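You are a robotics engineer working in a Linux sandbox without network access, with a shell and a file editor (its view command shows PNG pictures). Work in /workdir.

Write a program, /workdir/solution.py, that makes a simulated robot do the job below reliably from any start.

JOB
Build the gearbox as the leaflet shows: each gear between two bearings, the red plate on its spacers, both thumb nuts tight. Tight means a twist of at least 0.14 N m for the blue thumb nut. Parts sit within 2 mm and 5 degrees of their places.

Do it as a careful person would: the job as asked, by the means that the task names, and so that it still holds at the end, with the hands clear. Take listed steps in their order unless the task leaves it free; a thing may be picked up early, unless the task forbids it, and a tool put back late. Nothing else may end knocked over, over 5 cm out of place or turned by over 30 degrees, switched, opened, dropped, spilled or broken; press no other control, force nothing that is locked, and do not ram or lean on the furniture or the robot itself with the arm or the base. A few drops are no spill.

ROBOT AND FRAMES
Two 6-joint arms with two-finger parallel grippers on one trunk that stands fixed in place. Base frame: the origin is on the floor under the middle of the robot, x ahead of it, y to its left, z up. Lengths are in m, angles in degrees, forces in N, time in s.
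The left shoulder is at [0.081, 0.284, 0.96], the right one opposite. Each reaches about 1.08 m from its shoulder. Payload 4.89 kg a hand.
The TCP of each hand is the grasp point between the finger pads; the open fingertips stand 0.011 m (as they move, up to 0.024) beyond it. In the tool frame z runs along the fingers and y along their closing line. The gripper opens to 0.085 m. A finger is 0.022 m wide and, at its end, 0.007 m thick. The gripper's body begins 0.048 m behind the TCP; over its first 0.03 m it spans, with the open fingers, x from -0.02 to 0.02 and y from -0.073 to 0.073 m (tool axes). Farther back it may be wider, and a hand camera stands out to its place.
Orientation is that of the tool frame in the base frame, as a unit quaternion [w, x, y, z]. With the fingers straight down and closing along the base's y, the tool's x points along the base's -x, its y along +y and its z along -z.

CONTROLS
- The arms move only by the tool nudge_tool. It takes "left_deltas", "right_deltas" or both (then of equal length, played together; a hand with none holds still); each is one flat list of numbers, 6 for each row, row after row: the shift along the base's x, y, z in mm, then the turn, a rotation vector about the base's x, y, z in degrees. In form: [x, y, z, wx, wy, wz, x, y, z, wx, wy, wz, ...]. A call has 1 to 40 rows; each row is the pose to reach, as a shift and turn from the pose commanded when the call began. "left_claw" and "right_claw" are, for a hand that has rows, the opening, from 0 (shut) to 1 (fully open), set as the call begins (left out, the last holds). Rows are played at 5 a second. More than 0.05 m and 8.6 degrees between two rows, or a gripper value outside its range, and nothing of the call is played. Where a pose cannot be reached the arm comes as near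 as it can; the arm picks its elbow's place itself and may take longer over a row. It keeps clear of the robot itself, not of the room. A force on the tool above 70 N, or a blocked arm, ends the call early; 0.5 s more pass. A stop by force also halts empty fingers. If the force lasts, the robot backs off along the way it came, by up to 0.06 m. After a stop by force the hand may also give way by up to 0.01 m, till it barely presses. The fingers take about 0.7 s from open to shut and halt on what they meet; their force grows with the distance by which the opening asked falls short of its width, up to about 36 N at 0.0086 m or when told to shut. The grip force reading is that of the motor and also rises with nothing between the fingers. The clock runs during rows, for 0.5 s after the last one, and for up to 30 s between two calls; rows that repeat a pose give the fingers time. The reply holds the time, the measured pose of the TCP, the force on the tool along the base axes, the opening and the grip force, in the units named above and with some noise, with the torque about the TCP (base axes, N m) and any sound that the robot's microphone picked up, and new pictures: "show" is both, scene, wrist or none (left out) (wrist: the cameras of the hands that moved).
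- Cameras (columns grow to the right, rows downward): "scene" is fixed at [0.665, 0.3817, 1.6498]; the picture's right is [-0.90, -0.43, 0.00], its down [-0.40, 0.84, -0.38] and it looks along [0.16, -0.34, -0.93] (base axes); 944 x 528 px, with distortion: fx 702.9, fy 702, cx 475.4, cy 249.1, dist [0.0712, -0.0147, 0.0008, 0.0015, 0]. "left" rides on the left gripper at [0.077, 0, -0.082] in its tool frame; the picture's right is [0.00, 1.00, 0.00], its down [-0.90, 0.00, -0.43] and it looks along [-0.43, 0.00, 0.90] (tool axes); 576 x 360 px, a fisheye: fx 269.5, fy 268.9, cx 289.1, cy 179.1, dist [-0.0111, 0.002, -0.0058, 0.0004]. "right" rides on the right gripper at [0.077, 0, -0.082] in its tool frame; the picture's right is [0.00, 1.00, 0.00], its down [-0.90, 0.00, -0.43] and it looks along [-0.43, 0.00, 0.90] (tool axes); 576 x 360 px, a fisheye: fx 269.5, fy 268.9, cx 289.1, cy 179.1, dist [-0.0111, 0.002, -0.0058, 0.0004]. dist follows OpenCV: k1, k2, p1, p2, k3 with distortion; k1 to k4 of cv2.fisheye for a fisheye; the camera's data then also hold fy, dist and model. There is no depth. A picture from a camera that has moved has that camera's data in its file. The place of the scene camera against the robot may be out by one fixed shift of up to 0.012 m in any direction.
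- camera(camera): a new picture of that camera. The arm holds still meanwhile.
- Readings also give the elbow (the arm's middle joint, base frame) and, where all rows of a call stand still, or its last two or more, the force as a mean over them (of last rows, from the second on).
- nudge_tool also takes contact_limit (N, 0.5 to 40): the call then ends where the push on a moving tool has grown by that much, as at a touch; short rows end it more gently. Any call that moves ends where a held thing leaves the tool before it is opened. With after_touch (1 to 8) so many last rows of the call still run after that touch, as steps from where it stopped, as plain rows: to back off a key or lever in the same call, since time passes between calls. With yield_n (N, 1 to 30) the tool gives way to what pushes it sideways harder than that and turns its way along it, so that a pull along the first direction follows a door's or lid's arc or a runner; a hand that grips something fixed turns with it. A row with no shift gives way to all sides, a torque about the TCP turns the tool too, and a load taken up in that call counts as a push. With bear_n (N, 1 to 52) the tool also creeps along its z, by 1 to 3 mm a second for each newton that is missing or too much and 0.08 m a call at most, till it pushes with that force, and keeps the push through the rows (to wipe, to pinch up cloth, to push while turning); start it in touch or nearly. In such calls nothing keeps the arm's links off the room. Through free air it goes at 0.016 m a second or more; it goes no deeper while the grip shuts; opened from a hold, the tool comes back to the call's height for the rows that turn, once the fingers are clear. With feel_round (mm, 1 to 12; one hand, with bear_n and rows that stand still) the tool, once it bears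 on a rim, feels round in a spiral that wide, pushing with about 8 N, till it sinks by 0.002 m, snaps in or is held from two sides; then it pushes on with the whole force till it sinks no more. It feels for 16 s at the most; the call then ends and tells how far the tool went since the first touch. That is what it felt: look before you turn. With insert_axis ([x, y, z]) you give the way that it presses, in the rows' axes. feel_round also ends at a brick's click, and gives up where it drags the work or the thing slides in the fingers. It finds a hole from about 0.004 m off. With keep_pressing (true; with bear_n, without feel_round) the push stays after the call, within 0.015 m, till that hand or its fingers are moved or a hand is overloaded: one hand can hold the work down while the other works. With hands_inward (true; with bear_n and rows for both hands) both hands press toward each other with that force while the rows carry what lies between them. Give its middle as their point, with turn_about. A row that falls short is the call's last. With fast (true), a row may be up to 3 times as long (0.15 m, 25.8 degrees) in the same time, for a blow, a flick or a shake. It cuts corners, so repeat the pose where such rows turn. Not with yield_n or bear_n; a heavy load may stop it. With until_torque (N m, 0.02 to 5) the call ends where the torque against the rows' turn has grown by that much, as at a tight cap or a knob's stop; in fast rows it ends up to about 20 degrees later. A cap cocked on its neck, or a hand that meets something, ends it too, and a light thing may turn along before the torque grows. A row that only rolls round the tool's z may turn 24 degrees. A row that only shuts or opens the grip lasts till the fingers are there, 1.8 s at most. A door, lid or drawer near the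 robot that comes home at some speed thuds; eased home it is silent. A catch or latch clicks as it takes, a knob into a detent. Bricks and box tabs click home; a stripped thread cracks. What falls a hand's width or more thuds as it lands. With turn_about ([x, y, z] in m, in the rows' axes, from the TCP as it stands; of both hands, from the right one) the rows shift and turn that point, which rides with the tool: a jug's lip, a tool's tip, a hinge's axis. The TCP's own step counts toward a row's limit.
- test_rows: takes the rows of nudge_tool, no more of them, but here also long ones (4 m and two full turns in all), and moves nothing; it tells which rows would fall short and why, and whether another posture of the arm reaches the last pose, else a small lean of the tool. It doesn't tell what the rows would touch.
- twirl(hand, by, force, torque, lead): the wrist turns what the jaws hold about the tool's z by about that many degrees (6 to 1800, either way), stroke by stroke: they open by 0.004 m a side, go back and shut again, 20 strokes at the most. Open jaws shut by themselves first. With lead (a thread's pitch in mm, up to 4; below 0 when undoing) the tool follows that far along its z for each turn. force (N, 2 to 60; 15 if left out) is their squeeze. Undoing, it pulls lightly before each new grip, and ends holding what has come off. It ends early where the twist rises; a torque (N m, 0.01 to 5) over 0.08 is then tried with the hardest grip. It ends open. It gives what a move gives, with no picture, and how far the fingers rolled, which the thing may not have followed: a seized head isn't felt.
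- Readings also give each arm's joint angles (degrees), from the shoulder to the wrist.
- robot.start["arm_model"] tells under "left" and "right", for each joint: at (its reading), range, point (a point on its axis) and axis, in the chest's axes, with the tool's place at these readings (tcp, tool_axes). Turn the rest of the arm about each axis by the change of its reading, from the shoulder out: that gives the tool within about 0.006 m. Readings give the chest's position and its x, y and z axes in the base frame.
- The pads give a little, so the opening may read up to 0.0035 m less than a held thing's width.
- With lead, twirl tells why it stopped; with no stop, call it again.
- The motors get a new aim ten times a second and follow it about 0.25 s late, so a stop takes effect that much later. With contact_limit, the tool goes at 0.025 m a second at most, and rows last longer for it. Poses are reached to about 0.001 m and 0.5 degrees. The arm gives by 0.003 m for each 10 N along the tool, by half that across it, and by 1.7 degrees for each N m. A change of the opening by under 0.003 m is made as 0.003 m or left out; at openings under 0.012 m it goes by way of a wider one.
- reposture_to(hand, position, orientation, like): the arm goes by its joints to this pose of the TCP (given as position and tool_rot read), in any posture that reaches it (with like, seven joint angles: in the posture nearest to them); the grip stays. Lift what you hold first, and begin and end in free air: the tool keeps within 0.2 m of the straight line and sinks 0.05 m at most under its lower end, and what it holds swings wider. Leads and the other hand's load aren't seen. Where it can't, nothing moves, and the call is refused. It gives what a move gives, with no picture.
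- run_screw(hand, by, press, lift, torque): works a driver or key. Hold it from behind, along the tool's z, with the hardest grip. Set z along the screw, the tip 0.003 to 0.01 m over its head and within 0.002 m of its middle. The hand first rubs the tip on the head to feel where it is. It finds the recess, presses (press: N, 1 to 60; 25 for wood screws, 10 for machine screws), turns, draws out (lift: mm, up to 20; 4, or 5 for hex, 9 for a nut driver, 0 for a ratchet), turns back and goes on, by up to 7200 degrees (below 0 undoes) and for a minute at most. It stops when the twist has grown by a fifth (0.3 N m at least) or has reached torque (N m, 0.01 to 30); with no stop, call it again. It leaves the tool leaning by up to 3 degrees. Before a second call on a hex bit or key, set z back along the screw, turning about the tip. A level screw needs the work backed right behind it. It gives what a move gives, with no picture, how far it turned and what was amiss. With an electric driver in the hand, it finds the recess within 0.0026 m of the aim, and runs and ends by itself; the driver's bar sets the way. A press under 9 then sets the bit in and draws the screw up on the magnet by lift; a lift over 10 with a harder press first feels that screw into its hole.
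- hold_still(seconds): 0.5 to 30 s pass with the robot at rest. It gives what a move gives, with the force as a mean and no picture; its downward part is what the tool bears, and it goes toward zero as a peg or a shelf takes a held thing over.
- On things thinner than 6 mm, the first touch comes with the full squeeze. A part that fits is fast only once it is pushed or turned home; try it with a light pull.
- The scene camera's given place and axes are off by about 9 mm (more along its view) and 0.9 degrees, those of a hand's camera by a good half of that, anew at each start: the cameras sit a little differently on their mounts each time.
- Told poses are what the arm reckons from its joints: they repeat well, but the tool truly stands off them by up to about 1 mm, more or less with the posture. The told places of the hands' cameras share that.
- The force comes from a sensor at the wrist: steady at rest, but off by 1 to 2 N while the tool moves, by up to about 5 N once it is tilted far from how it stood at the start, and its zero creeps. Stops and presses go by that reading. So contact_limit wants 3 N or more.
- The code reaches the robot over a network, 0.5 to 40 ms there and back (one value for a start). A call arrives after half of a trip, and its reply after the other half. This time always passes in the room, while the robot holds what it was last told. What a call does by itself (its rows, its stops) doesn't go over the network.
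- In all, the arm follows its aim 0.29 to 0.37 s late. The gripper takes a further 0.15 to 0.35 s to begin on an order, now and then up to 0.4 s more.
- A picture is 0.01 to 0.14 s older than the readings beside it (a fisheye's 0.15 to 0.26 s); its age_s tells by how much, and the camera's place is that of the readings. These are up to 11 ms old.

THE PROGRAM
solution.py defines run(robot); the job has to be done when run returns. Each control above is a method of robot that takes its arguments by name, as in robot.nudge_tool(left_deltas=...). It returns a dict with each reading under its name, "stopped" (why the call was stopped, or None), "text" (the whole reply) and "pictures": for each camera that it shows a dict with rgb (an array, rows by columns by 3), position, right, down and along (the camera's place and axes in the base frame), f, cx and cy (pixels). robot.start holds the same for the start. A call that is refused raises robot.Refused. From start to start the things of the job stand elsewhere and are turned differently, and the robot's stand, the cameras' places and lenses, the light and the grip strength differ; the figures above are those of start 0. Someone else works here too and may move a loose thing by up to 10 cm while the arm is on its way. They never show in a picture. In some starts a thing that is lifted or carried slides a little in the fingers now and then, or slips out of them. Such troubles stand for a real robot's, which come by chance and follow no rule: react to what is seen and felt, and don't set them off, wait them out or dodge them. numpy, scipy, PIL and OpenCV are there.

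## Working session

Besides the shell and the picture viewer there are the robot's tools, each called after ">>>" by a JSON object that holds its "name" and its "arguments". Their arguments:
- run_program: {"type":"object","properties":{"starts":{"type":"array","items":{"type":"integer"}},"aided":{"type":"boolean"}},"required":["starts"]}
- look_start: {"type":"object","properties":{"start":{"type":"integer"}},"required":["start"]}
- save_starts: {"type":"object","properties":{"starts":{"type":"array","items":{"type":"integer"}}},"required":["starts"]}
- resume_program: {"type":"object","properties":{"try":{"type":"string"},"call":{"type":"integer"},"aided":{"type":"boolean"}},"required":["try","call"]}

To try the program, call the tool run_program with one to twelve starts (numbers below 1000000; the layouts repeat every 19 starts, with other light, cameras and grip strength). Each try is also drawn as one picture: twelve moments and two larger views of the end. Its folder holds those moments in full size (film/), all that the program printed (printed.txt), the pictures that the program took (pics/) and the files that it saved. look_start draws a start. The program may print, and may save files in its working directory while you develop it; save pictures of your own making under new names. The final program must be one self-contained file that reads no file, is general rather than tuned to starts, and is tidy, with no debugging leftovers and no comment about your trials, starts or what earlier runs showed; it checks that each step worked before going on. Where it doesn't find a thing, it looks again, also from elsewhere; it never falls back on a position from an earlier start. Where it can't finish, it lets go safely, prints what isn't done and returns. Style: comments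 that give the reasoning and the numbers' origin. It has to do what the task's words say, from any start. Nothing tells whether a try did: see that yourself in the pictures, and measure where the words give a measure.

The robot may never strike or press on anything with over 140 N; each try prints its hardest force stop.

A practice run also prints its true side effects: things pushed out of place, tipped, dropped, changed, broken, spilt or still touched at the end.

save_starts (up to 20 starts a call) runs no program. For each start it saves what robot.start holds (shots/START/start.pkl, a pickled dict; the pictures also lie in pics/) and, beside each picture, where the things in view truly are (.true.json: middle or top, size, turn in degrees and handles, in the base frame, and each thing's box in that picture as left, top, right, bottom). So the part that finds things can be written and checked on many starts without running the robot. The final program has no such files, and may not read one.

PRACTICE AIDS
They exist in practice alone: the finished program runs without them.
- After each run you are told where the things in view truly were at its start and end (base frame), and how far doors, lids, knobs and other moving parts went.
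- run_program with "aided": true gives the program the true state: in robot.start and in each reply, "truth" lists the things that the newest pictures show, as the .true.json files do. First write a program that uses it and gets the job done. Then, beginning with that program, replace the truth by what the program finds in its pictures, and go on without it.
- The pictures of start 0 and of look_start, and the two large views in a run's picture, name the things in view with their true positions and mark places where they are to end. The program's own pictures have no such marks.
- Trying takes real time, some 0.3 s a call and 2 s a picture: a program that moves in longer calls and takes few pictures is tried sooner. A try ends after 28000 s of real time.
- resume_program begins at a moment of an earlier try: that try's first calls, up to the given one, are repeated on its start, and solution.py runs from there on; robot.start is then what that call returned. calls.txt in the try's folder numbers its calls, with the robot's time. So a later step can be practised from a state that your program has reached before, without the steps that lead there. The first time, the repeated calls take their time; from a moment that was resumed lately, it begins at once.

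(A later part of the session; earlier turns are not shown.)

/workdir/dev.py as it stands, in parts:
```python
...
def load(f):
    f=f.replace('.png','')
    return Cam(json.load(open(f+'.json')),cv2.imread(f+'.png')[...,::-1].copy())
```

View /workdir/v/m008_18.png

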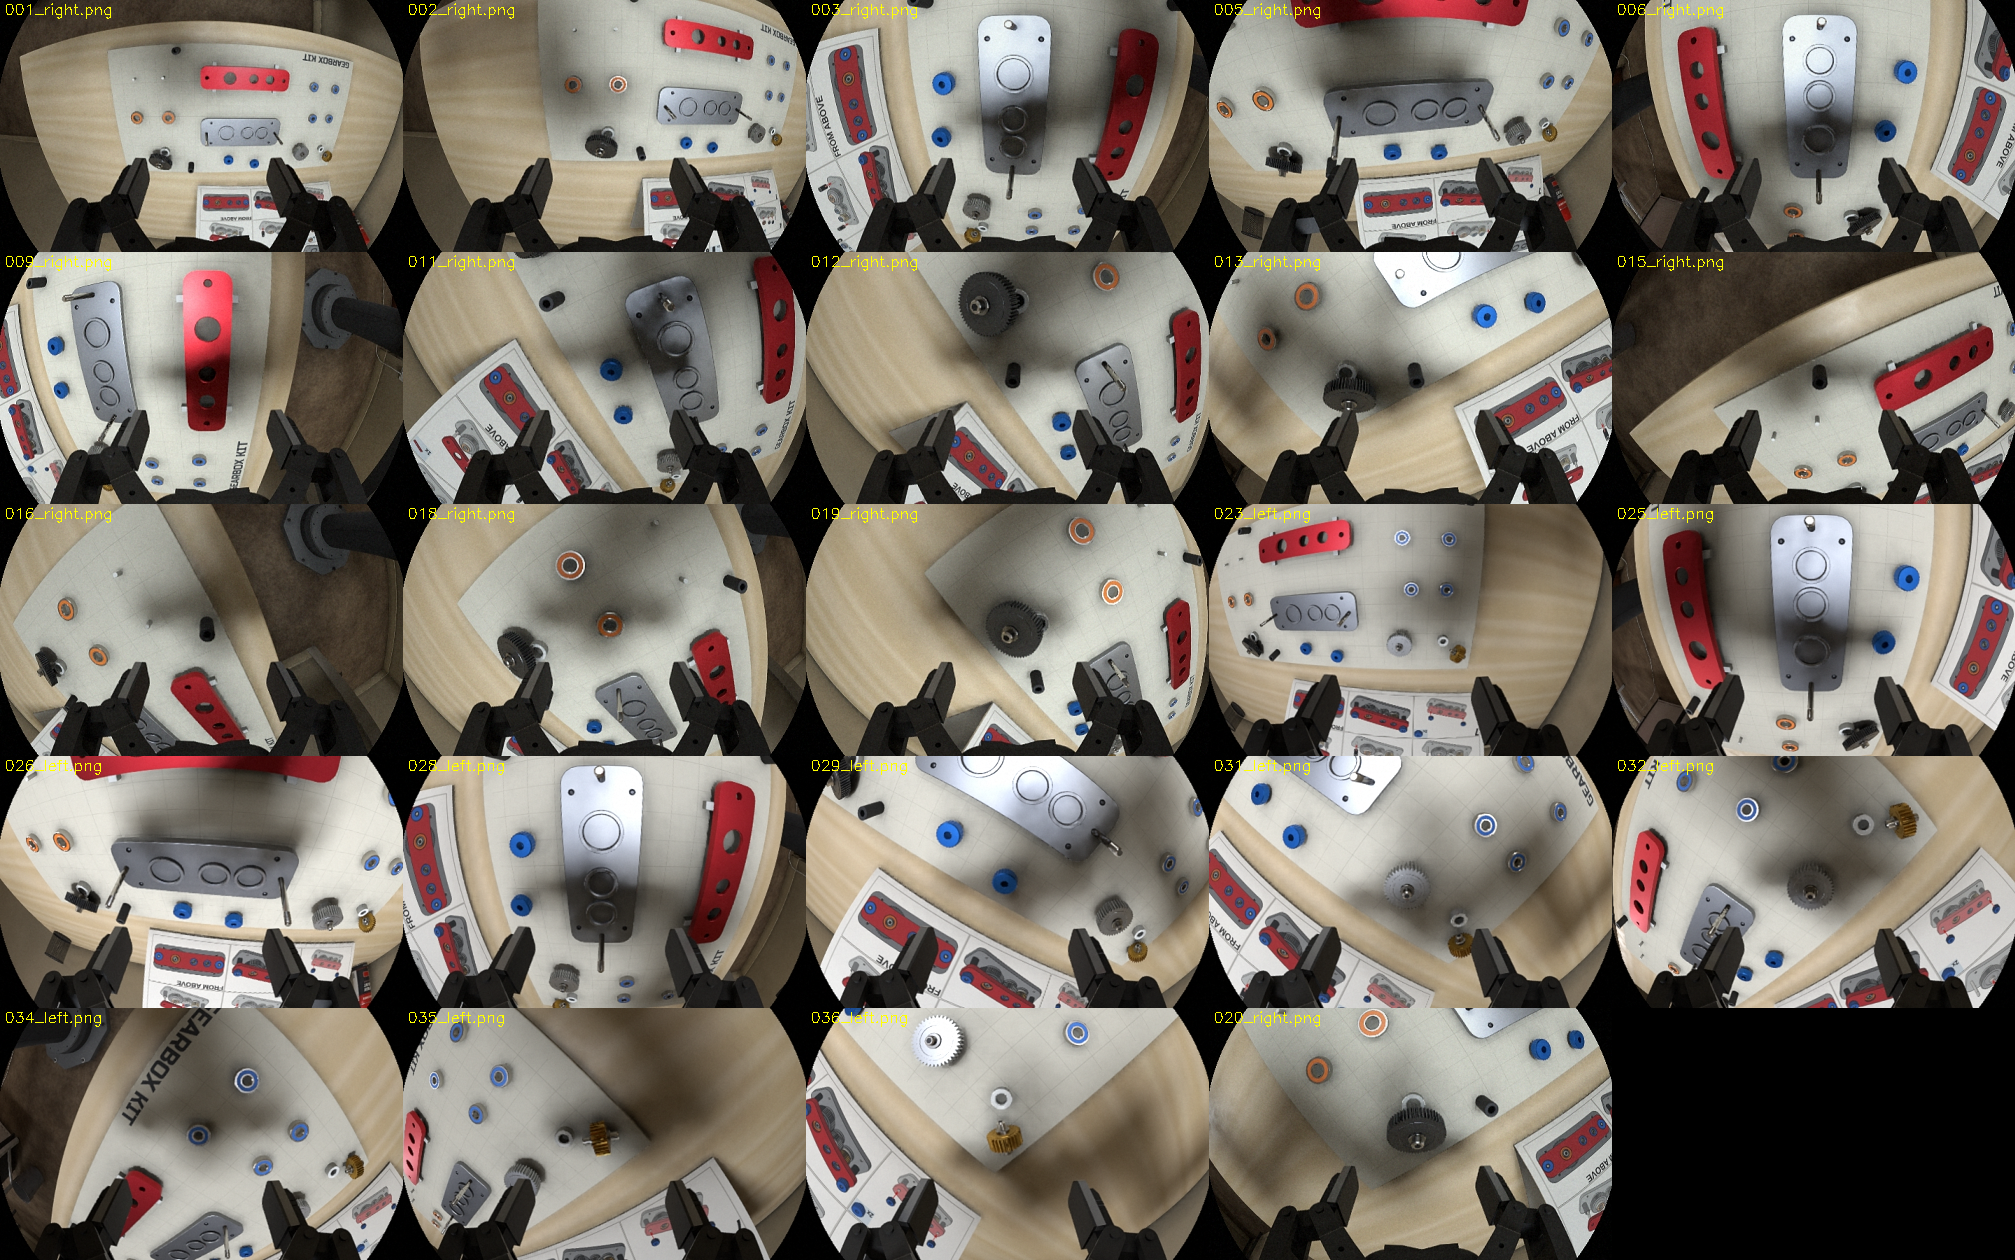

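>>> {"name": "run_program", "arguments": {"starts": [0,1,3,5,6,8,9,10], "aided": true}}

```text
start 0: the program ran to its end; ended at 78 s after 27 calls; force stops 0; side effects: none; picture: runs/009_start0/film.png
truly, at the start (base frame, m): small sealed bearing middle [0.84, 0.275, 0.752], turned -90.0 degrees; small sealed bearing middle [0.84, 0.21, 0.752], turned -90.0 degrees; small gear middle [0.912, 0.285, 0.764], turned 131.0 degrees; small sealed bearing middle [0.765, 0.275, 0.752], turned -90.0 degrees; small sealed bearing middle [0.772, 0.213, 0.752], turned -100.0 degrees; medium gear middle [0.925, 0.205, 0.767], turned -90.0 degrees; large sealed bearing middle [0.857, -0.085, 0.752], turned 77.0 degrees; large sealed bearing middle [0.84, -0.175, 0.752], turned -90.0 degrees; large gear middle [0.925, -0.12, 0.767], turned -90.0 degrees; gearbox top plate middle [0.755, 0.05, 0.76], turned -90.0 degrees; spacer sleeve middle [0.75, -0.077, 0.762], turned 57.0 degrees; spacer sleeve middle [0.68, -0.15, 0.754], turned 163.0 degrees; blue thumb nut middle [0.958, 0.09, 0.755], turned -90.0 degrees; blue thumb nut middle [0.958, 0.01, 0.755], turned -90.0 degrees; gearbox kit board middle [0.84, 0.05, 0.751], turned -90.0 degrees
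truly, at the end (base frame, m): small sealed bearing middle [0.84, 0.275, 0.752], turned -90.0 degrees; small sealed bearing middle [0.84, 0.21, 0.752], turned -90.0 degrees; small gear middle [0.912, 0.285, 0.764], turned 131.0 degrees; small sealed bearing middle [0.765, 0.275, 0.752], turned -90.0 degrees; small sealed bearing middle [0.772, 0.213, 0.752], turned -100.0 degrees; medium gear middle [0.925, 0.205, 0.767], turned -90.0 degrees; large sealed bearing middle [0.857, -0.085, 0.752], turned 77.0 degrees; large sealed bearing middle [0.84, -0.175, 0.752], turned -90.0 degrees; large gear middle [0.925, -0.12, 0.767], turned -90.0 degrees; gearbox top plate middle [0.755, 0.05, 0.76], turned -90.0 degrees; spacer sleeve middle [0.75, -0.077, 0.762], turned 57.0 degrees; spacer sleeve middle [0.68, -0.15, 0.754], turned 163.0 degrees; blue thumb nut middle [0.958, 0.09, 0.755], turned -90.0 degrees; blue thumb nut middle [0.958, 0.01, 0.755], turned -90.0 degrees
real 89.29233932495117 24

start 1: the program ran to its end; ended at 76 s after 27 calls; force stops 0; side effects: none; picture: runs/009_start1/film.png
truly, at the start (base frame, m): small sealed bearing middle [0.778, 0.236, 0.752], turned -44.0 degrees; small sealed bearing middle [0.79, 0.16, 0.752], turned -90.0 degrees; small gear middle [0.875, 0.225, 0.767], turned -90.0 degrees; small sealed bearing middle [0.718, 0.243, 0.752], turned -177.0 degrees; small sealed bearing middle [0.715, 0.16, 0.752], turned -90.0 degrees; medium gear middle [0.875, 0.155, 0.767], turned -90.0 degrees; large sealed bearing middle [0.79, -0.155, 0.752], turned -90.0 degrees; large sealed bearing middle [0.79, -0.225, 0.752], turned -90.0 degrees; large gear middle [0.875, -0.17, 0.767], turned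 -90.0 degrees; gearbox top plate middle [0.705, 0.0, 0.76], turned -90.0 degrees; spacer sleeve middle [0.708, -0.12, 0.762], turned -55.0 degrees; spacer sleeve middle [0.645, -0.245, 0.762], turned -128.0 degrees; blue thumb nut middle [0.908, 0.04, 0.755], turned -90.0 degrees; blue thumb nut middle [0.903, -0.029, 0.755], turned -57.0 degrees; gearbox kit board middle [0.79, 0.0, 0.751], turned -90.0 degrees; gearbox base plate middle [0.825, 0.0, 0.777], turned -90.0 degrees
truly, at the end (base frame, m): small sealed bearing middle [0.778, 0.236, 0.752], turned -44.0 degrees; small sealed bearing middle [0.79, 0.16, 0.752], turned -90.0 degrees; small gear middle [0.875, 0.225, 0.767], turned -90.0 degrees; small sealed bearing middle [0.718, 0.243, 0.752], turned -177.0 degrees; small sealed bearing middle [0.715, 0.16, 0.752], turned -90.0 degrees; medium gear middle [0.875, 0.155, 0.767], turned -90.0 degrees; large sealed bearing middle [0.79, -0.155, 0.752], turned -90.0 degrees; large sealed bearing middle [0.79, -0.225, 0.752], turned -90.0 degrees; large gear middle [0.875, -0.17, 0.767], turned -90.0 degrees; gearbox top plate middle [0.705, 0.0, 0.76], turned -90.0 degrees; spacer sleeve middle [0.708, -0.12, 0.762], turned -55.0 degrees; spacer sleeve middle [0.645, -0.245, 0.762], turned -128.0 degrees; blue thumb nut middle [0.908, 0.04, 0.755], turned -90.0 degrees; blue thumb nut middle [0.903, -0.029, 0.755], turned -57.0 degrees
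real 89.84190630912781 24

start 3: the program ran to its end; ended at 78 s after 27 calls; force stops 0; side effects: none; picture: runs/009_start3/film.png
truly, at the start (base frame, m): small sealed bearing middle [0.79, 0.225, 0.752], turned -90.0 degrees; small sealed bearing middle [0.783, 0.141, 0.752], turned 100.0 degrees; small gear middle [0.875, 0.225, 0.767], turned -90.0 degrees; small sealed bearing middle [0.715, 0.225, 0.752], turned -90.0 degrees; small sealed bearing middle [0.715, 0.16, 0.752], turned -90.0 degrees; medium gear middle [0.894, 0.135, 0.764], turned -26.0 degrees; large sealed bearing middle [0.79, -0.155, 0.752], turned -90.0 degrees; large sealed bearing middle [0.79, -0.225, 0.752], turned -90.0 degrees; large gear middle [0.867, -0.192, 0.764], turned 148.0 degrees; gearbox top plate middle [0.705, 0.0, 0.76], turned -90.0 degrees; spacer sleeve middle [0.669, -0.208, 0.762], turned 42.0 degrees; spacer sleeve middle [0.742, -0.142, 0.762], turned -144.0 degrees; blue thumb nut middle [0.908, 0.04, 0.755], turned -90.0 degrees; blue thumb nut middle [0.908, -0.04, 0.755], turned -90.0 degrees; gearbox kit board middle [0.79, 0.0, 0.751], turned -90.0 degrees; gearbox base plate middle [0.825, 0.0, 0.777], turned -90.0 degrees
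truly, at the end (base frame, m): small sealed bearing middle [0.79, 0.225, 0.752], turned -90.0 degrees; small sealed bearing middle [0.783, 0.141, 0.752], turned 100.0 degrees; small gear middle [0.875, 0.225, 0.767], turned -90.0 degrees; small sealed bearing middle [0.715, 0.225, 0.752], turned -90.0 degrees; small sealed bearing middle [0.715, 0.16, 0.752], turned -90.0 degrees; medium gear middle [0.894, 0.135, 0.764], turned -26.0 degrees; large sealed bearing middle [0.79, -0.155, 0.752], turned -90.0 degrees; large sealed bearing middle [0.79, -0.225, 0.752], turned -90.0 degrees; large gear middle [0.867, -0.192, 0.764], turned 148.0 degrees; gearbox top plate middle [0.705, 0.0, 0.76], turned -90.0 degrees; spacer sleeve middle [0.669, -0.208, 0.762], turned 42.0 degrees; spacer sleeve middle [0.742, -0.142, 0.762], turned -144.0 degrees; blue thumb nut middle [0.908, 0.04, 0.755], turned -90.0 degrees; blue thumb nut middle [0.908, -0.04, 0.755], turned -90.0 degrees
real 89.80540704727173 24

start 5: the program ran to its end; ended at 79 s after 27 calls; force stops 0; side effects: none; picture: runs/009_start5/film.png
truly, at the start (base frame, m): small sealed bearing middle [0.79, 0.175, 0.752], turned -90.0 degrees; small sealed bearing middle [0.804, 0.091, 0.752], turned 148.0 degrees; small gear middle [0.875, 0.175, 0.767], turned -90.0 degrees; small sealed bearing middle [0.715, 0.175, 0.752], turned -90.0 degrees; small sealed bearing middle [0.715, 0.11, 0.752], turned -90.0 degrees; medium gear middle [0.875, 0.105, 0.767], turned -90.0 degrees; large sealed bearing middle [0.79, -0.205, 0.752], turned -90.0 degrees; large sealed bearing middle [0.79, -0.275, 0.752], turned -90.0 degrees; large gear middle [0.875, -0.22, 0.767], turned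 -90.0 degrees; gearbox top plate middle [0.705, -0.05, 0.76], turned -90.0 degrees; spacer sleeve middle [0.692, -0.301, 0.762], turned 28.0 degrees; spacer sleeve middle [0.88, -0.281, 0.762], turned 78.0 degrees; blue thumb nut middle [0.908, -0.01, 0.755], turned -90.0 degrees; blue thumb nut middle [0.908, -0.09, 0.755], turned -90.0 degrees; gearbox kit board middle [0.79, -0.05, 0.751], turned -90.0 degrees; gearbox base plate middle [0.825, -0.05, 0.777], turned -90.0 degrees
truly, at the end (base frame, m): small sealed bearing middle [0.79, 0.175, 0.752], turned -90.0 degrees; small sealed bearing middle [0.804, 0.091, 0.752], turned 148.0 degrees; small gear middle [0.875, 0.175, 0.767], turned -90.0 degrees; small sealed bearing middle [0.715, 0.175, 0.752], turned -90.0 degrees; small sealed bearing middle [0.715, 0.11, 0.752], turned -90.0 degrees; medium gear middle [0.875, 0.105, 0.767], turned -90.0 degrees; large sealed bearing middle [0.79, -0.205, 0.752], turned -90.0 degrees; large sealed bearing middle [0.79, -0.275, 0.752], turned -90.0 degrees; large gear middle [0.875, -0.22, 0.767], turned -90.0 degrees; gearbox top plate middle [0.705, -0.05, 0.76], turned -90.0 degrees; spacer sleeve middle [0.692, -0.301, 0.762], turned 28.0 degrees; spacer sleeve middle [0.88, -0.281, 0.762], turned 78.0 degrees; blue thumb nut middle [0.908, -0.01, 0.755], turned -90.0 degrees; blue thumb nut middle [0.908, -0.09, 0.755], turned -90.0 degrees
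real 87.7419810295105 24

start 6: the program ran to its end; ended at 78 s after 27 calls; force stops 0; side effects: none; picture: runs/009_start6/film.png
truly, at the start (base frame, m): small sealed bearing middle [0.79, 0.125, 0.752], turned -90.0 degrees; small sealed bearing middle [0.79, 0.06, 0.752], turned -90.0 degrees; small gear middle [0.875, 0.125, 0.767], turned -90.0 degrees; small sealed bearing middle [0.704, 0.12, 0.752], turned -91.0 degrees; small sealed bearing middle [0.715, 0.06, 0.752], turned -90.0 degrees; medium gear middle [0.875, 0.055, 0.767], turned -90.0 degrees; large sealed bearing middle [0.799, -0.269, 0.752], turned -22.0 degrees; large sealed bearing middle [0.79, -0.325, 0.752], turned -90.0 degrees; large gear middle [0.875, -0.27, 0.767], turned -90.0 degrees; gearbox top plate middle [0.705, -0.1, 0.76], turned -90.0 degrees; spacer sleeve middle [0.777, -0.216, 0.762], turned 44.0 degrees; spacer sleeve middle [0.932, -0.302, 0.762], turned 120.0 degrees; blue thumb nut middle [0.908, -0.043, 0.755], turned -120.0 degrees; blue thumb nut middle [0.908, -0.14, 0.755], turned -90.0 degrees; gearbox kit board middle [0.79, -0.1, 0.751], turned -90.0 degrees; gearbox base plate middle [0.825, -0.1, 0.777], turned -90.0 degrees
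truly, at the end (base frame, m): small sealed bearing middle [0.79, 0.125, 0.752], turned -90.0 degrees; small sealed bearing middle [0.79, 0.06, 0.752], turned -90.0 degrees; small gear middle [0.875, 0.125, 0.767], turned -90.0 degrees; small sealed bearing middle [0.704, 0.12, 0.752], turned -91.0 degrees; small sealed bearing middle [0.715, 0.06, 0.752], turned -90.0 degrees; medium gear middle [0.875, 0.055, 0.767], turned -90.0 degrees; large sealed bearing middle [0.799, -0.269, 0.752], turned -22.0 degrees; large sealed bearing middle [0.79, -0.325, 0.752], turned -90.0 degrees; large gear middle [0.875, -0.27, 0.767], turned -90.0 degrees; gearbox top plate middle [0.705, -0.1, 0.76], turned -90.0 degrees; spacer sleeve middle [0.777, -0.216, 0.762], turned 44.0 degrees; spacer sleeve middle [0.932, -0.302, 0.762], turned 120.0 degrees; blue thumb nut middle [0.908, -0.043, 0.755], turned -120.0 degrees; blue thumb nut middle [0.908, -0.14, 0.755], turned -90.0 degrees
real 90.54857873916626 24

start 8: the program ran to its end; ended at 76 s after 27 calls; force stops 0; side effects: none; picture: runs/009_start8/film.png
truly, at the start (base frame, m): small sealed bearing middle [0.787, 0.256, 0.752], turned -152.0 degrees; small sealed bearing middle [0.792, 0.197, 0.752], turned 83.0 degrees; small gear middle [0.875, 0.275, 0.767], turned -90.0 degrees; small sealed bearing middle [0.715, 0.275, 0.752], turned -90.0 degrees; small sealed bearing middle [0.715, 0.21, 0.752], turned -90.0 degrees; medium gear middle [0.875, 0.205, 0.767], turned -90.0 degrees; large sealed bearing middle [0.79, -0.105, 0.752], turned -90.0 degrees; large sealed bearing middle [0.79, -0.175, 0.752], turned -90.0 degrees; large gear middle [0.875, -0.12, 0.767], turned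 -90.0 degrees; gearbox top plate middle [0.705, 0.05, 0.76], turned -90.0 degrees; spacer sleeve middle [0.719, -0.207, 0.762], turned 50.0 degrees; spacer sleeve middle [0.644, -0.241, 0.754], turned -141.0 degrees; blue thumb nut middle [0.89, 0.074, 0.755], turned 5.0 degrees; blue thumb nut middle [0.908, 0.01, 0.755], turned -90.0 degrees; gearbox kit board middle [0.79, 0.05, 0.751], turned -90.0 degrees; gearbox base plate middle [0.825, 0.05, 0.777], turned -90.0 degrees
truly, at the end (base frame, m): small sealed bearing middle [0.787, 0.256, 0.752], turned -152.0 degrees; small sealed bearing middle [0.792, 0.197, 0.752], turned 83.0 degrees; small gear middle [0.875, 0.275, 0.767], turned -90.0 degrees; small sealed bearing middle [0.715, 0.275, 0.752], turned -90.0 degrees; small sealed bearing middle [0.715, 0.21, 0.752], turned -90.0 degrees; medium gear middle [0.875, 0.205, 0.767], turned -90.0 degrees; large sealed bearing middle [0.79, -0.105, 0.752], turned -90.0 degrees; large sealed bearing middle [0.79, -0.175, 0.752], turned -90.0 degrees; large gear middle [0.875, -0.12, 0.767], turned -90.0 degrees; gearbox top plate middle [0.705, 0.05, 0.76], turned -90.0 degrees; spacer sleeve middle [0.719, -0.207, 0.762], turned 50.0 degrees; spacer sleeve middle [0.644, -0.241, 0.754], turned -141.0 degrees; blue thumb nut middle [0.89, 0.074, 0.755], turned 5.0 degrees; blue thumb nut middle [0.908, 0.01, 0.755], turned -90.0 degrees
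real 88.73169994354248 24

start 9: the program ran to its end; ended at 78 s after 27 calls; force stops 0; side effects: none; picture: runs/009_start9/film.png
truly, at the start (base frame, m): small sealed bearing middle [0.79, 0.175, 0.752], turned -90.0 degrees; small sealed bearing middle [0.78, 0.1, 0.752], turned 5.0 degrees; small gear middle [0.861, 0.173, 0.764], turned 71.0 degrees; small sealed bearing middle [0.715, 0.175, 0.752], turned -90.0 degrees; small sealed bearing middle [0.724, 0.094, 0.752], turned 56.0 degrees; medium gear middle [0.875, 0.105, 0.767], turned -90.0 degrees; large sealed bearing middle [0.79, -0.205, 0.752], turned -90.0 degrees; large sealed bearing middle [0.79, -0.275, 0.752], turned -90.0 degrees; large gear middle [0.857, -0.208, 0.764], turned -36.0 degrees; gearbox top plate middle [0.705, -0.05, 0.76], turned -90.0 degrees; spacer sleeve middle [0.893, -0.046, 0.762], turned 129.0 degrees; spacer sleeve middle [0.629, -0.204, 0.754], turned -125.0 degrees; blue thumb nut middle [0.908, -0.01, 0.755], turned -90.0 degrees; blue thumb nut middle [0.908, -0.09, 0.755], turned -90.0 degrees; gearbox kit board middle [0.79, -0.05, 0.751], turned -90.0 degrees; gearbox base plate middle [0.825, -0.05, 0.777], turned -90.0 degrees
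truly, at the end (base frame, m): small sealed bearing middle [0.79, 0.175, 0.752], turned -90.0 degrees; small sealed bearing middle [0.78, 0.1, 0.752], turned 5.0 degrees; small gear middle [0.861, 0.173, 0.764], turned 71.0 degrees; small sealed bearing middle [0.715, 0.175, 0.752], turned -90.0 degrees; small sealed bearing middle [0.724, 0.094, 0.752], turned 56.0 degrees; medium gear middle [0.875, 0.105, 0.767], turned -90.0 degrees; large sealed bearing middle [0.79, -0.205, 0.752], turned -90.0 degrees; large sealed bearing middle [0.79, -0.275, 0.752], turned -90.0 degrees; large gear middle [0.857, -0.208, 0.764], turned -36.0 degrees; gearbox top plate middle [0.705, -0.05, 0.76], turned -90.0 degrees; spacer sleeve middle [0.893, -0.046, 0.762], turned 129.0 degrees; spacer sleeve middle [0.629, -0.204, 0.754], turned -125.0 degrees; blue thumb nut middle [0.908, -0.01, 0.755], turned -90.0 degrees; blue thumb nut middle [0.908, -0.09, 0.755], turned -90.0 degrees
real 92.60188412666321 24

start 10: the program ran to its end; ended at 78 s after 27 calls; force stops 0; side effects: none; picture: runs/009_start10/film.png
truly, at the start (base frame, m): small sealed bearing middle [0.79, 0.225, 0.752], turned -90.0 degrees; small sealed bearing middle [0.796, 0.147, 0.752], turned -118.0 degrees; small gear middle [0.875, 0.225, 0.767], turned -90.0 degrees; small sealed bearing middle [0.713, 0.207, 0.752], turned -23.0 degrees; small sealed bearing middle [0.715, 0.16, 0.752], turned -90.0 degrees; medium gear middle [0.877, 0.172, 0.764], turned -77.0 degrees; large sealed bearing middle [0.79, -0.155, 0.752], turned -90.0 degrees; large sealed bearing middle [0.79, -0.225, 0.752], turned -90.0 degrees; large gear middle [0.875, -0.17, 0.767], turned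 -90.0 degrees; gearbox top plate middle [0.705, 0.0, 0.76], turned -90.0 degrees; spacer sleeve middle [0.905, 0.118, 0.762], turned -32.0 degrees; spacer sleeve middle [0.65, -0.054, 0.762], turned 34.0 degrees; blue thumb nut middle [0.894, 0.026, 0.755], turned -72.0 degrees; blue thumb nut middle [0.911, -0.025, 0.755], turned 139.0 degrees
truly, at the end (base frame, m): small sealed bearing middle [0.79, 0.225, 0.752], turned -90.0 degrees; small sealed bearing middle [0.796, 0.147, 0.752], turned -118.0 degrees; small gear middle [0.875, 0.225, 0.767], turned -90.0 degrees; small sealed bearing middle [0.713, 0.207, 0.752], turned -23.0 degrees; small sealed bearing middle [0.715, 0.16, 0.752], turned -90.0 degrees; medium gear middle [0.877, 0.172, 0.764], turned -77.0 degrees; large sealed bearing middle [0.79, -0.155, 0.752], turned -90.0 degrees; large sealed bearing middle [0.79, -0.225, 0.752], turned -90.0 degrees; large gear middle [0.875, -0.17, 0.767], turned -90.0 degrees; gearbox top plate middle [0.705, 0.0, 0.76], turned -90.0 degrees; spacer sleeve middle [0.905, 0.118, 0.762], turned -32.0 degrees; spacer sleeve middle [0.65, -0.054, 0.762], turned 34.0 degrees; blue thumb nut middle [0.894, 0.026, 0.755], turned -72.0 degrees; blue thumb nut middle [0.911, -0.025, 0.755], turned 139.0 degrees
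real 90.14071202278137 24
```

>>> {"name": "run_program", "arguments": {"starts": [11,12,13,14,15,16,17], "aided": true}}

```text
start 11: the program ran to its end; ended at 76 s after 27 calls; force stops 0; side effects: none; picture: runs/010_start11/film.png
truly, at the start (base frame, m): small sealed bearing middle [0.84, 0.275, 0.752], turned -90.0 degrees; small sealed bearing middle [0.84, 0.21, 0.752], turned -90.0 degrees; small gear middle [0.916, 0.257, 0.764], turned 171.0 degrees; small sealed bearing middle [0.765, 0.275, 0.752], turned -90.0 degrees; small sealed bearing middle [0.765, 0.21, 0.752], turned -90.0 degrees; medium gear middle [0.925, 0.205, 0.767], turned -90.0 degrees; large sealed bearing middle [0.84, -0.105, 0.752], turned -90.0 degrees; large sealed bearing middle [0.84, -0.175, 0.752], turned -90.0 degrees; large gear middle [0.925, -0.12, 0.767], turned -90.0 degrees; gearbox top plate middle [0.755, 0.05, 0.76], turned -90.0 degrees; spacer sleeve middle [0.756, -0.074, 0.762], turned -150.0 degrees; spacer sleeve middle [0.702, -0.244, 0.754], turned -48.0 degrees; blue thumb nut middle [0.941, 0.104, 0.755], turned 106.0 degrees; blue thumb nut middle [0.958, 0.01, 0.755], turned -90.0 degrees; gearbox kit board middle [0.84, 0.05, 0.751], turned -90.0 degrees
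truly, at the end (base frame, m): small sealed bearing middle [0.84, 0.275, 0.752], turned -90.0 degrees; small sealed bearing middle [0.84, 0.21, 0.752], turned -90.0 degrees; small gear middle [0.916, 0.257, 0.764], turned 171.0 degrees; small sealed bearing middle [0.765, 0.275, 0.752], turned -90.0 degrees; small sealed bearing middle [0.765, 0.21, 0.752], turned -90.0 degrees; medium gear middle [0.925, 0.205, 0.767], turned -90.0 degrees; large sealed bearing middle [0.84, -0.105, 0.752], turned -90.0 degrees; large sealed bearing middle [0.84, -0.175, 0.752], turned -90.0 degrees; large gear middle [0.925, -0.12, 0.767], turned -90.0 degrees; gearbox top plate middle [0.755, 0.05, 0.76], turned -90.0 degrees; spacer sleeve middle [0.756, -0.074, 0.762], turned -150.0 degrees; spacer sleeve middle [0.702, -0.244, 0.754], turned -48.0 degrees; blue thumb nut middle [0.941, 0.104, 0.755], turned 106.0 degrees; blue thumb nut middle [0.958, 0.01, 0.755], turned -90.0 degrees
real 74.09660124778748 24

start 12: the program ran to its end; ended at 78 s after 27 calls; force stops 0; side effects: none; picture: runs/010_start12/film.png
truly, at the start (base frame, m): small sealed bearing middle [0.796, 0.216, 0.752], turned -36.0 degrees; small sealed bearing middle [0.79, 0.16, 0.752], turned -90.0 degrees; small gear middle [0.89, 0.208, 0.764], turned 99.0 degrees; small sealed bearing middle [0.714, 0.208, 0.752], turned 8.0 degrees; small sealed bearing middle [0.696, 0.164, 0.752], turned -70.0 degrees; medium gear middle [0.875, 0.155, 0.767], turned -90.0 degrees; large sealed bearing middle [0.79, -0.155, 0.752], turned -90.0 degrees; large sealed bearing middle [0.79, -0.225, 0.752], turned -90.0 degrees; large gear middle [0.875, -0.17, 0.767], turned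 -90.0 degrees; gearbox top plate middle [0.705, 0.0, 0.76], turned -90.0 degrees; spacer sleeve middle [0.953, -0.056, 0.754], turned 30.0 degrees; spacer sleeve middle [0.717, -0.293, 0.754], turned 131.0 degrees; blue thumb nut middle [0.927, 0.045, 0.755], turned 17.0 degrees; blue thumb nut middle [0.909, -0.053, 0.755], turned -3.0 degrees; gearbox kit board middle [0.79, 0.0, 0.751], turned -90.0 degrees; gearbox base plate middle [0.825, 0.0, 0.777], turned -90.0 degrees
truly, at the end (base frame, m): small sealed bearing middle [0.796, 0.216, 0.752], turned -36.0 degrees; small sealed bearing middle [0.79, 0.16, 0.752], turned -90.0 degrees; small gear middle [0.89, 0.208, 0.764], turned 99.0 degrees; small sealed bearing middle [0.714, 0.208, 0.752], turned 8.0 degrees; small sealed bearing middle [0.696, 0.164, 0.752], turned -70.0 degrees; medium gear middle [0.875, 0.155, 0.767], turned -90.0 degrees; large sealed bearing middle [0.79, -0.155, 0.752], turned -90.0 degrees; large sealed bearing middle [0.79, -0.225, 0.752], turned -90.0 degrees; large gear middle [0.875, -0.17, 0.767], turned -90.0 degrees; gearbox top plate middle [0.705, 0.0, 0.76], turned -90.0 degrees; spacer sleeve middle [0.953, -0.056, 0.754], turned 30.0 degrees; spacer sleeve middle [0.717, -0.293, 0.754], turned 131.0 degrees; blue thumb nut middle [0.927, 0.045, 0.755], turned 17.0 degrees; blue thumb nut middle [0.909, -0.053, 0.755], turned -3.0 degrees
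real 75.73954963684082 24

start 13: the program ran to its end; ended at 76 s after 27 calls; force stops 0; side effects: none; picture: runs/010_start13/film.png
truly, at the start (base frame, m): small sealed bearing middle [0.79, 0.325, 0.752], turned -90.0 degrees; small sealed bearing middle [0.79, 0.26, 0.752], turned -90.0 degrees; small gear middle [0.894, 0.341, 0.764], turned 124.0 degrees; small sealed bearing middle [0.715, 0.325, 0.752], turned -90.0 degrees; small sealed bearing middle [0.715, 0.26, 0.752], turned -90.0 degrees; medium gear middle [0.882, 0.272, 0.764], turned 56.0 degrees; large sealed bearing middle [0.804, -0.074, 0.752], turned -4.0 degrees; large sealed bearing middle [0.79, -0.125, 0.752], turned -90.0 degrees; large gear middle [0.875, -0.07, 0.767], turned -90.0 degrees; gearbox top plate middle [0.705, 0.1, 0.76], turned -90.0 degrees; spacer sleeve middle [0.747, -0.093, 0.762], turned -69.0 degrees; spacer sleeve middle [0.904, -0.019, 0.762], turned -24.0 degrees; blue thumb nut middle [0.893, 0.157, 0.755], turned -173.0 degrees; blue thumb nut middle [0.908, 0.06, 0.755], turned -90.0 degrees; gearbox kit board middle [0.79, 0.1, 0.751], turned -90.0 degrees; gearbox base plate middle [0.825, 0.1, 0.777], turned -90.0 degrees
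truly, at the end (base frame, m): small sealed bearing middle [0.79, 0.325, 0.752], turned -90.0 degrees; small sealed bearing middle [0.79, 0.26, 0.752], turned -90.0 degrees; small gear middle [0.894, 0.341, 0.764], turned 124.0 degrees; small sealed bearing middle [0.715, 0.325, 0.752], turned -90.0 degrees; small sealed bearing middle [0.715, 0.26, 0.752], turned -90.0 degrees; medium gear middle [0.882, 0.272, 0.764], turned 56.0 degrees; large sealed bearing middle [0.804, -0.074, 0.752], turned -4.0 degrees; large sealed bearing middle [0.79, -0.125, 0.752], turned -90.0 degrees; large gear middle [0.875, -0.07, 0.767], turned -90.0 degrees; gearbox top plate middle [0.705, 0.1, 0.76], turned -90.0 degrees; spacer sleeve middle [0.747, -0.093, 0.762], turned -69.0 degrees; spacer sleeve middle [0.904, -0.019, 0.762], turned -24.0 degrees; blue thumb nut middle [0.893, 0.157, 0.755], turned -173.0 degrees; blue thumb nut middle [0.908, 0.06, 0.755], turned -90.0 degrees
real 70.9792218208313 24

start 14: the program ran to its end; ended at 77 s after 27 calls; force stops 0; side effects: none; picture: runs/010_start14/film.png
truly, at the start (base frame, m): small sealed bearing middle [0.84, 0.275, 0.752], turned -90.0 degrees; small sealed bearing middle [0.84, 0.21, 0.752], turned -90.0 degrees; small gear middle [0.925, 0.275, 0.767], turned -90.0 degrees; small sealed bearing middle [0.765, 0.275, 0.752], turned -90.0 degrees; small sealed bearing middle [0.765, 0.21, 0.752], turned -90.0 degrees; medium gear middle [0.925, 0.205, 0.767], turned -90.0 degrees; large sealed bearing middle [0.84, -0.105, 0.752], turned -90.0 degrees; large sealed bearing middle [0.84, -0.163, 0.752], turned -148.0 degrees; large gear middle [0.925, -0.12, 0.767], turned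 -90.0 degrees; gearbox top plate middle [0.755, 0.05, 0.76], turned -90.0 degrees; spacer sleeve middle [0.938, -0.211, 0.762], turned 136.0 degrees; spacer sleeve middle [0.972, -0.058, 0.762], turned 6.0 degrees; blue thumb nut middle [0.958, 0.09, 0.755], turned -90.0 degrees; blue thumb nut middle [0.958, 0.01, 0.755], turned -90.0 degrees; gearbox kit board middle [0.84, 0.05, 0.751], turned -90.0 degrees
truly, at the end (base frame, m): small sealed bearing middle [0.84, 0.275, 0.752], turned -90.0 degrees; small sealed bearing middle [0.84, 0.21, 0.752], turned -90.0 degrees; small gear middle [0.925, 0.275, 0.767], turned -90.0 degrees; small sealed bearing middle [0.765, 0.275, 0.752], turned -90.0 degrees; small sealed bearing middle [0.765, 0.21, 0.752], turned -90.0 degrees; medium gear middle [0.925, 0.205, 0.767], turned -90.0 degrees; large sealed bearing middle [0.84, -0.105, 0.752], turned -90.0 degrees; large sealed bearing middle [0.84, -0.163, 0.752], turned -148.0 degrees; large gear middle [0.925, -0.12, 0.767], turned -90.0 degrees; gearbox top plate middle [0.755, 0.05, 0.76], turned -90.0 degrees; spacer sleeve middle [0.938, -0.211, 0.762], turned 136.0 degrees; spacer sleeve middle [0.972, -0.058, 0.762], turned 6.0 degrees; blue thumb nut middle [0.958, 0.09, 0.755], turned -90.0 degrees; blue thumb nut middle [0.958, 0.01, 0.755], turned -90.0 degrees
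real 76.56752109527588 24

start 15: the program ran to its end; ended at 77 s after 27 calls; force stops 0; side effects: none; picture: runs/010_start15/film.png
truly, at the start (base frame, m): small sealed bearing middle [0.805, 0.335, 0.752], turned 29.0 degrees; small sealed bearing middle [0.794, 0.278, 0.752], turned -104.0 degrees; small gear middle [0.875, 0.325, 0.767], turned -90.0 degrees; small sealed bearing middle [0.715, 0.325, 0.752], turned -90.0 degrees; small sealed bearing middle [0.715, 0.26, 0.752], turned -90.0 degrees; medium gear middle [0.875, 0.255, 0.767], turned -90.0 degrees; large sealed bearing middle [0.79, -0.055, 0.752], turned -90.0 degrees; large sealed bearing middle [0.79, -0.125, 0.752], turned -90.0 degrees; large gear middle [0.908, -0.074, 0.764], turned 7.0 degrees; gearbox top plate middle [0.705, 0.1, 0.76], turned -90.0 degrees; spacer sleeve middle [0.626, -0.111, 0.754], turned -49.0 degrees; spacer sleeve middle [0.659, -0.026, 0.762], turned -34.0 degrees; blue thumb nut middle [0.908, 0.14, 0.755], turned -90.0 degrees; blue thumb nut middle [0.908, 0.06, 0.755], turned -90.0 degrees; gearbox kit board middle [0.79, 0.1, 0.751], turned -90.0 degrees
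truly, at the end (base frame, m): small sealed bearing middle [0.805, 0.335, 0.752], turned 29.0 degrees; small sealed bearing middle [0.794, 0.278, 0.752], turned -104.0 degrees; small gear middle [0.875, 0.325, 0.767], turned -90.0 degrees; small sealed bearing middle [0.715, 0.325, 0.752], turned -90.0 degrees; small sealed bearing middle [0.715, 0.26, 0.752], turned -90.0 degrees; medium gear middle [0.875, 0.255, 0.767], turned -90.0 degrees; large sealed bearing middle [0.79, -0.055, 0.752], turned -90.0 degrees; large sealed bearing middle [0.79, -0.125, 0.752], turned -90.0 degrees; large gear middle [0.908, -0.074, 0.764], turned 7.0 degrees; gearbox top plate middle [0.705, 0.1, 0.76], turned -90.0 degrees; spacer sleeve middle [0.626, -0.111, 0.754], turned -49.0 degrees; spacer sleeve middle [0.659, -0.026, 0.762], turned -34.0 degrees; blue thumb nut middle [0.908, 0.14, 0.755], turned -90.0 degrees; blue thumb nut middle [0.908, 0.06, 0.755], turned -90.0 degrees
real 74.19547438621521 24

start 16: the program ran to its end; ended at 76 s after 27 calls; force stops 0; side effects: none; picture: runs/010_start16/film.png
truly, at the start (base frame, m): small sealed bearing middle [0.79, 0.225, 0.752], turned -90.0 degrees; small sealed bearing middle [0.79, 0.16, 0.752], turned -90.0 degrees; small gear middle [0.875, 0.225, 0.767], turned -90.0 degrees; small sealed bearing middle [0.715, 0.225, 0.752], turned -90.0 degrees; small sealed bearing middle [0.735, 0.149, 0.752], turned 156.0 degrees; medium gear middle [0.859, 0.162, 0.764], turned 1.0 degrees; large sealed bearing middle [0.79, -0.155, 0.752], turned -90.0 degrees; large sealed bearing middle [0.773, -0.215, 0.752], turned 17.0 degrees; large gear middle [0.875, -0.17, 0.767], turned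 -90.0 degrees; gearbox top plate middle [0.705, 0.0, 0.76], turned -90.0 degrees; spacer sleeve middle [0.927, -0.077, 0.762], turned 173.0 degrees; spacer sleeve middle [0.866, -0.231, 0.762], turned -178.0 degrees; blue thumb nut middle [0.908, 0.04, 0.755], turned -90.0 degrees; blue thumb nut middle [0.908, -0.04, 0.755], turned -90.0 degrees; gearbox kit board middle [0.79, 0.0, 0.751], turned -90.0 degrees; gearbox base plate middle [0.825, 0.0, 0.777], turned -90.0 degrees
truly, at the end (base frame, m): small sealed bearing middle [0.79, 0.225, 0.752], turned -90.0 degrees; small sealed bearing middle [0.79, 0.16, 0.752], turned -90.0 degrees; small gear middle [0.875, 0.225, 0.767], turned -90.0 degrees; small sealed bearing middle [0.715, 0.225, 0.752], turned -90.0 degrees; small sealed bearing middle [0.735, 0.149, 0.752], turned 156.0 degrees; medium gear middle [0.859, 0.162, 0.764], turned 1.0 degrees; large sealed bearing middle [0.79, -0.155, 0.752], turned -90.0 degrees; large sealed bearing middle [0.773, -0.215, 0.752], turned 17.0 degrees; large gear middle [0.875, -0.17, 0.767], turned -90.0 degrees; gearbox top plate middle [0.705, 0.0, 0.76], turned -90.0 degrees; spacer sleeve middle [0.927, -0.077, 0.762], turned 173.0 degrees; spacer sleeve middle [0.866, -0.231, 0.762], turned -178.0 degrees; blue thumb nut middle [0.908, 0.04, 0.755], turned -90.0 degrees; blue thumb nut middle [0.908, -0.04, 0.755], turned -90.0 degrees
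real 71.13631653785706 24

start 17: the program ran to its end; ended at 77 s after 27 calls; force stops 0; side effects: none; picture: runs/010_start17/film.png
truly, at the start (base frame, m): small sealed bearing middle [0.79, 0.125, 0.752], turned -90.0 degrees; small sealed bearing middle [0.777, 0.061, 0.752], turned -123.0 degrees; small gear middle [0.875, 0.125, 0.767], turned -90.0 degrees; small sealed bearing middle [0.715, 0.125, 0.752], turned -90.0 degrees; small sealed bearing middle [0.73, 0.042, 0.752], turned -150.0 degrees; medium gear middle [0.876, 0.036, 0.764], turned 125.0 degrees; large sealed bearing middle [0.787, -0.268, 0.752], turned -152.0 degrees; large sealed bearing middle [0.79, -0.325, 0.752], turned -90.0 degrees; large gear middle [0.875, -0.27, 0.767], turned -90.0 degrees; gearbox top plate middle [0.705, -0.1, 0.76], turned -90.0 degrees; spacer sleeve middle [0.66, -0.282, 0.762], turned 104.0 degrees; spacer sleeve middle [0.704, -0.22, 0.762], turned -39.0 degrees; blue thumb nut middle [0.901, -0.043, 0.755], turned 51.0 degrees; blue thumb nut middle [0.908, -0.14, 0.755], turned -90.0 degrees; gearbox kit board middle [0.79, -0.1, 0.751], turned -90.0 degrees; gearbox base plate middle [0.825, -0.1, 0.777], turned -90.0 degrees
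truly, at the end (base frame, m): small sealed bearing middle [0.79, 0.125, 0.752], turned -90.0 degrees; small sealed bearing middle [0.777, 0.061, 0.752], turned -123.0 degrees; small gear middle [0.875, 0.125, 0.767], turned -90.0 degrees; small sealed bearing middle [0.715, 0.125, 0.752], turned -90.0 degrees; small sealed bearing middle [0.73, 0.042, 0.752], turned -150.0 degrees; medium gear middle [0.876, 0.036, 0.764], turned 125.0 degrees; large sealed bearing middle [0.787, -0.268, 0.752], turned -152.0 degrees; large sealed bearing middle [0.79, -0.325, 0.752], turned -90.0 degrees; large gear middle [0.875, -0.27, 0.767], turned -90.0 degrees; gearbox top plate middle [0.705, -0.1, 0.76], turned -90.0 degrees; spacer sleeve middle [0.66, -0.282, 0.762], turned 104.0 degrees; spacer sleeve middle [0.704, -0.22, 0.762], turned -39.0 degrees; blue thumb nut middle [0.901, -0.043, 0.755], turned 51.0 degrees; blue thumb nut middle [0.908, -0.14, 0.755], turned -90.0 degrees
real 72.9612045288086 24
```

```bash
cd /workdir; cp solution.py collect_solution.py
cat > data.py <<'E'
import pickle,glob,numpy as np
def logfile(k):
    return [f for r in('008','009','010') for f in glob.glob(f'/workdir/runs/{r}_start{k}/log.pkl')][0]
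def get(k): return pickle.load(open(logfile(k),'rb'))
E
python3 - <<'E'
import data,numpy as np,cv2
T,board,LOG=data.get(18)
for t in T: print(t)
print({k:(v if k!='rgb' else v.shape) for k,v in LOG[0]['picture'].items()})
ims=[]
for k in range(19):
    T,b,L=data.get(k); im=L[0]['picture']['rgb'][...,::-1].copy(); cv2.putText(im,str(k),(4,20),0,0.7,(0,255,255),2); ims.append(im[:300,40:540])
ims.append(ims[0]*0)
cv2.imwrite('v/ov.png',np.vstack([np.hstack(ims[i:i+4]) for i in range(0,20,4)]))
E
```

```text
{'name': 'small sealed bearing', 'centre': [0.79, 0.275, 0.752], 'size': [0.022, 0.022, 0.008], 'yaw': -90.0, 'tilt': 0, 'foot_top_z': [0.748, 0.756]}
{'name': 'small sealed bearing', 'centre': [0.79, 0.223, 0.752], 'size': [0.022, 0.022, 0.008], 'yaw': 54.0, 'tilt': 0, 'foot_top_z': [0.748, 0.756]}
{'name': 'small gear', 'centre': [0.897, 0.302, 0.761], 'size': [0.027, 0.027, 0.032], 'yaw': -31.0, 'tilt': 90, 'foot_top_z': [0.743, 0.78]}
{'name': 'small sealed bearing', 'centre': [0.715, 0.275, 0.752], 'size': [0.022, 0.022, 0.008], 'yaw': -90.0, 'tilt': 0, 'foot_top_z': [0.748, 0.756]}
{'name': 'small sealed bearing', 'centre': [0.715, 0.21, 0.752], 'size': [0.022, 0.022, 0.008], 'yaw': -90.0, 'tilt': 0, 'foot_top_z': [0.748, 0.756]}
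{'name': 'medium gear', 'centre': [0.875, 0.205, 0.767], 'size': [0.037, 0.037, 0.032], 'yaw': -90.0, 'tilt': 0, 'foot_top_z': [0.751, 0.783]}
{'name': 'large sealed bearing', 'centre': [0.79, -0.105, 0.752], 'size': [0.028, 0.028, 0.008], 'yaw': -90.0, 'tilt': 0, 'foot_top_z': [0.748, 0.756]}
{'name': 'large sealed bearing', 'centre': [0.79, -0.175, 0.752], 'size': [0.028, 0.028, 0.008], 'yaw': -90.0, 'tilt': 0, 'foot_top_z': [0.748, 0.756]}
{'name': 'large gear', 'centre': [0.897, -0.132, 0.764], 'size': [0.053, 0.053, 0.032], 'yaw': -170.0, 'tilt': 26, 'foot_top_z': [0.734, 0.795]}
{'name': 'gearbox top plate', 'centre': [0.705, 0.05, 0.76], 'size': [0.176, 0.044, 0.009], 'yaw': -90.0, 'tilt': 0, 'foot_top_z': [0.756, 0.765]}
{'name': 'spacer sleeve', 'centre': [0.653, -0.082, 0.762], 'size': [0.014, 0.014, 0.028], 'yaw': 165.0, 'tilt': 0, 'foot_top_z': [0.748, 0.776]}
{'name': 'spacer sleeve', 'centre': [0.912, -0.061, 0.762], 'size': [0.014, 0.014, 0.028], 'yaw': -135.0, 'tilt': 0, 'foot_top_z': [0.748, 0.776]}
{'name': 'blue thumb nut', 'centre': [0.908, 0.09, 0.755], 'size': [0.022, 0.022, 0.014], 'yaw': -90.0, 'tilt': 0, 'foot_top_z': [0.748, 0.762]}
{'name': 'blue thumb nut', 'centre': [0.895, 0.026, 0.755], 'size': [0.022, 0.022, 0.014], 'yaw': -87.0, 'tilt': 0, 'foot_top_z': [0.748, 0.762]}
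{'name': 'gearbox kit board', 'centre': [0.79, 0.05, 0.751], 'size': [0.56, 0.3, 0.022], 'yaw': -90.0, 'tilt': 0, 'foot_top_z': [0.74, 0.762]}
{'name': 'gearbox base plate', 'centre': [0.825, 0.05, 0.777], 'size': [0.176, 0.066, 0.057], 'yaw': -90.0, 'tilt': 0, 'foot_top_z': [0.748, 0.805]}
{'position': array([ 0.6425, -0.0296,  1.1021]), 'right': array([-0.0012,  1.    ,  0.0016]), 'down': array([9.024e-01, 4.000e-04, 4.308e-01]), 'along': array([ 0.4308,  0.002 , -0.9024]), 'f': 269.5, 'cx': 289.1, 'cy': 179.1, 'fy': 268.9, 'dist': array([-0.0111,  0.002 , -0.0058,  0.0004]), 'model': 'fisheye', 'age_s': 0.183, 'rgb': (360, 576, 3)}
```

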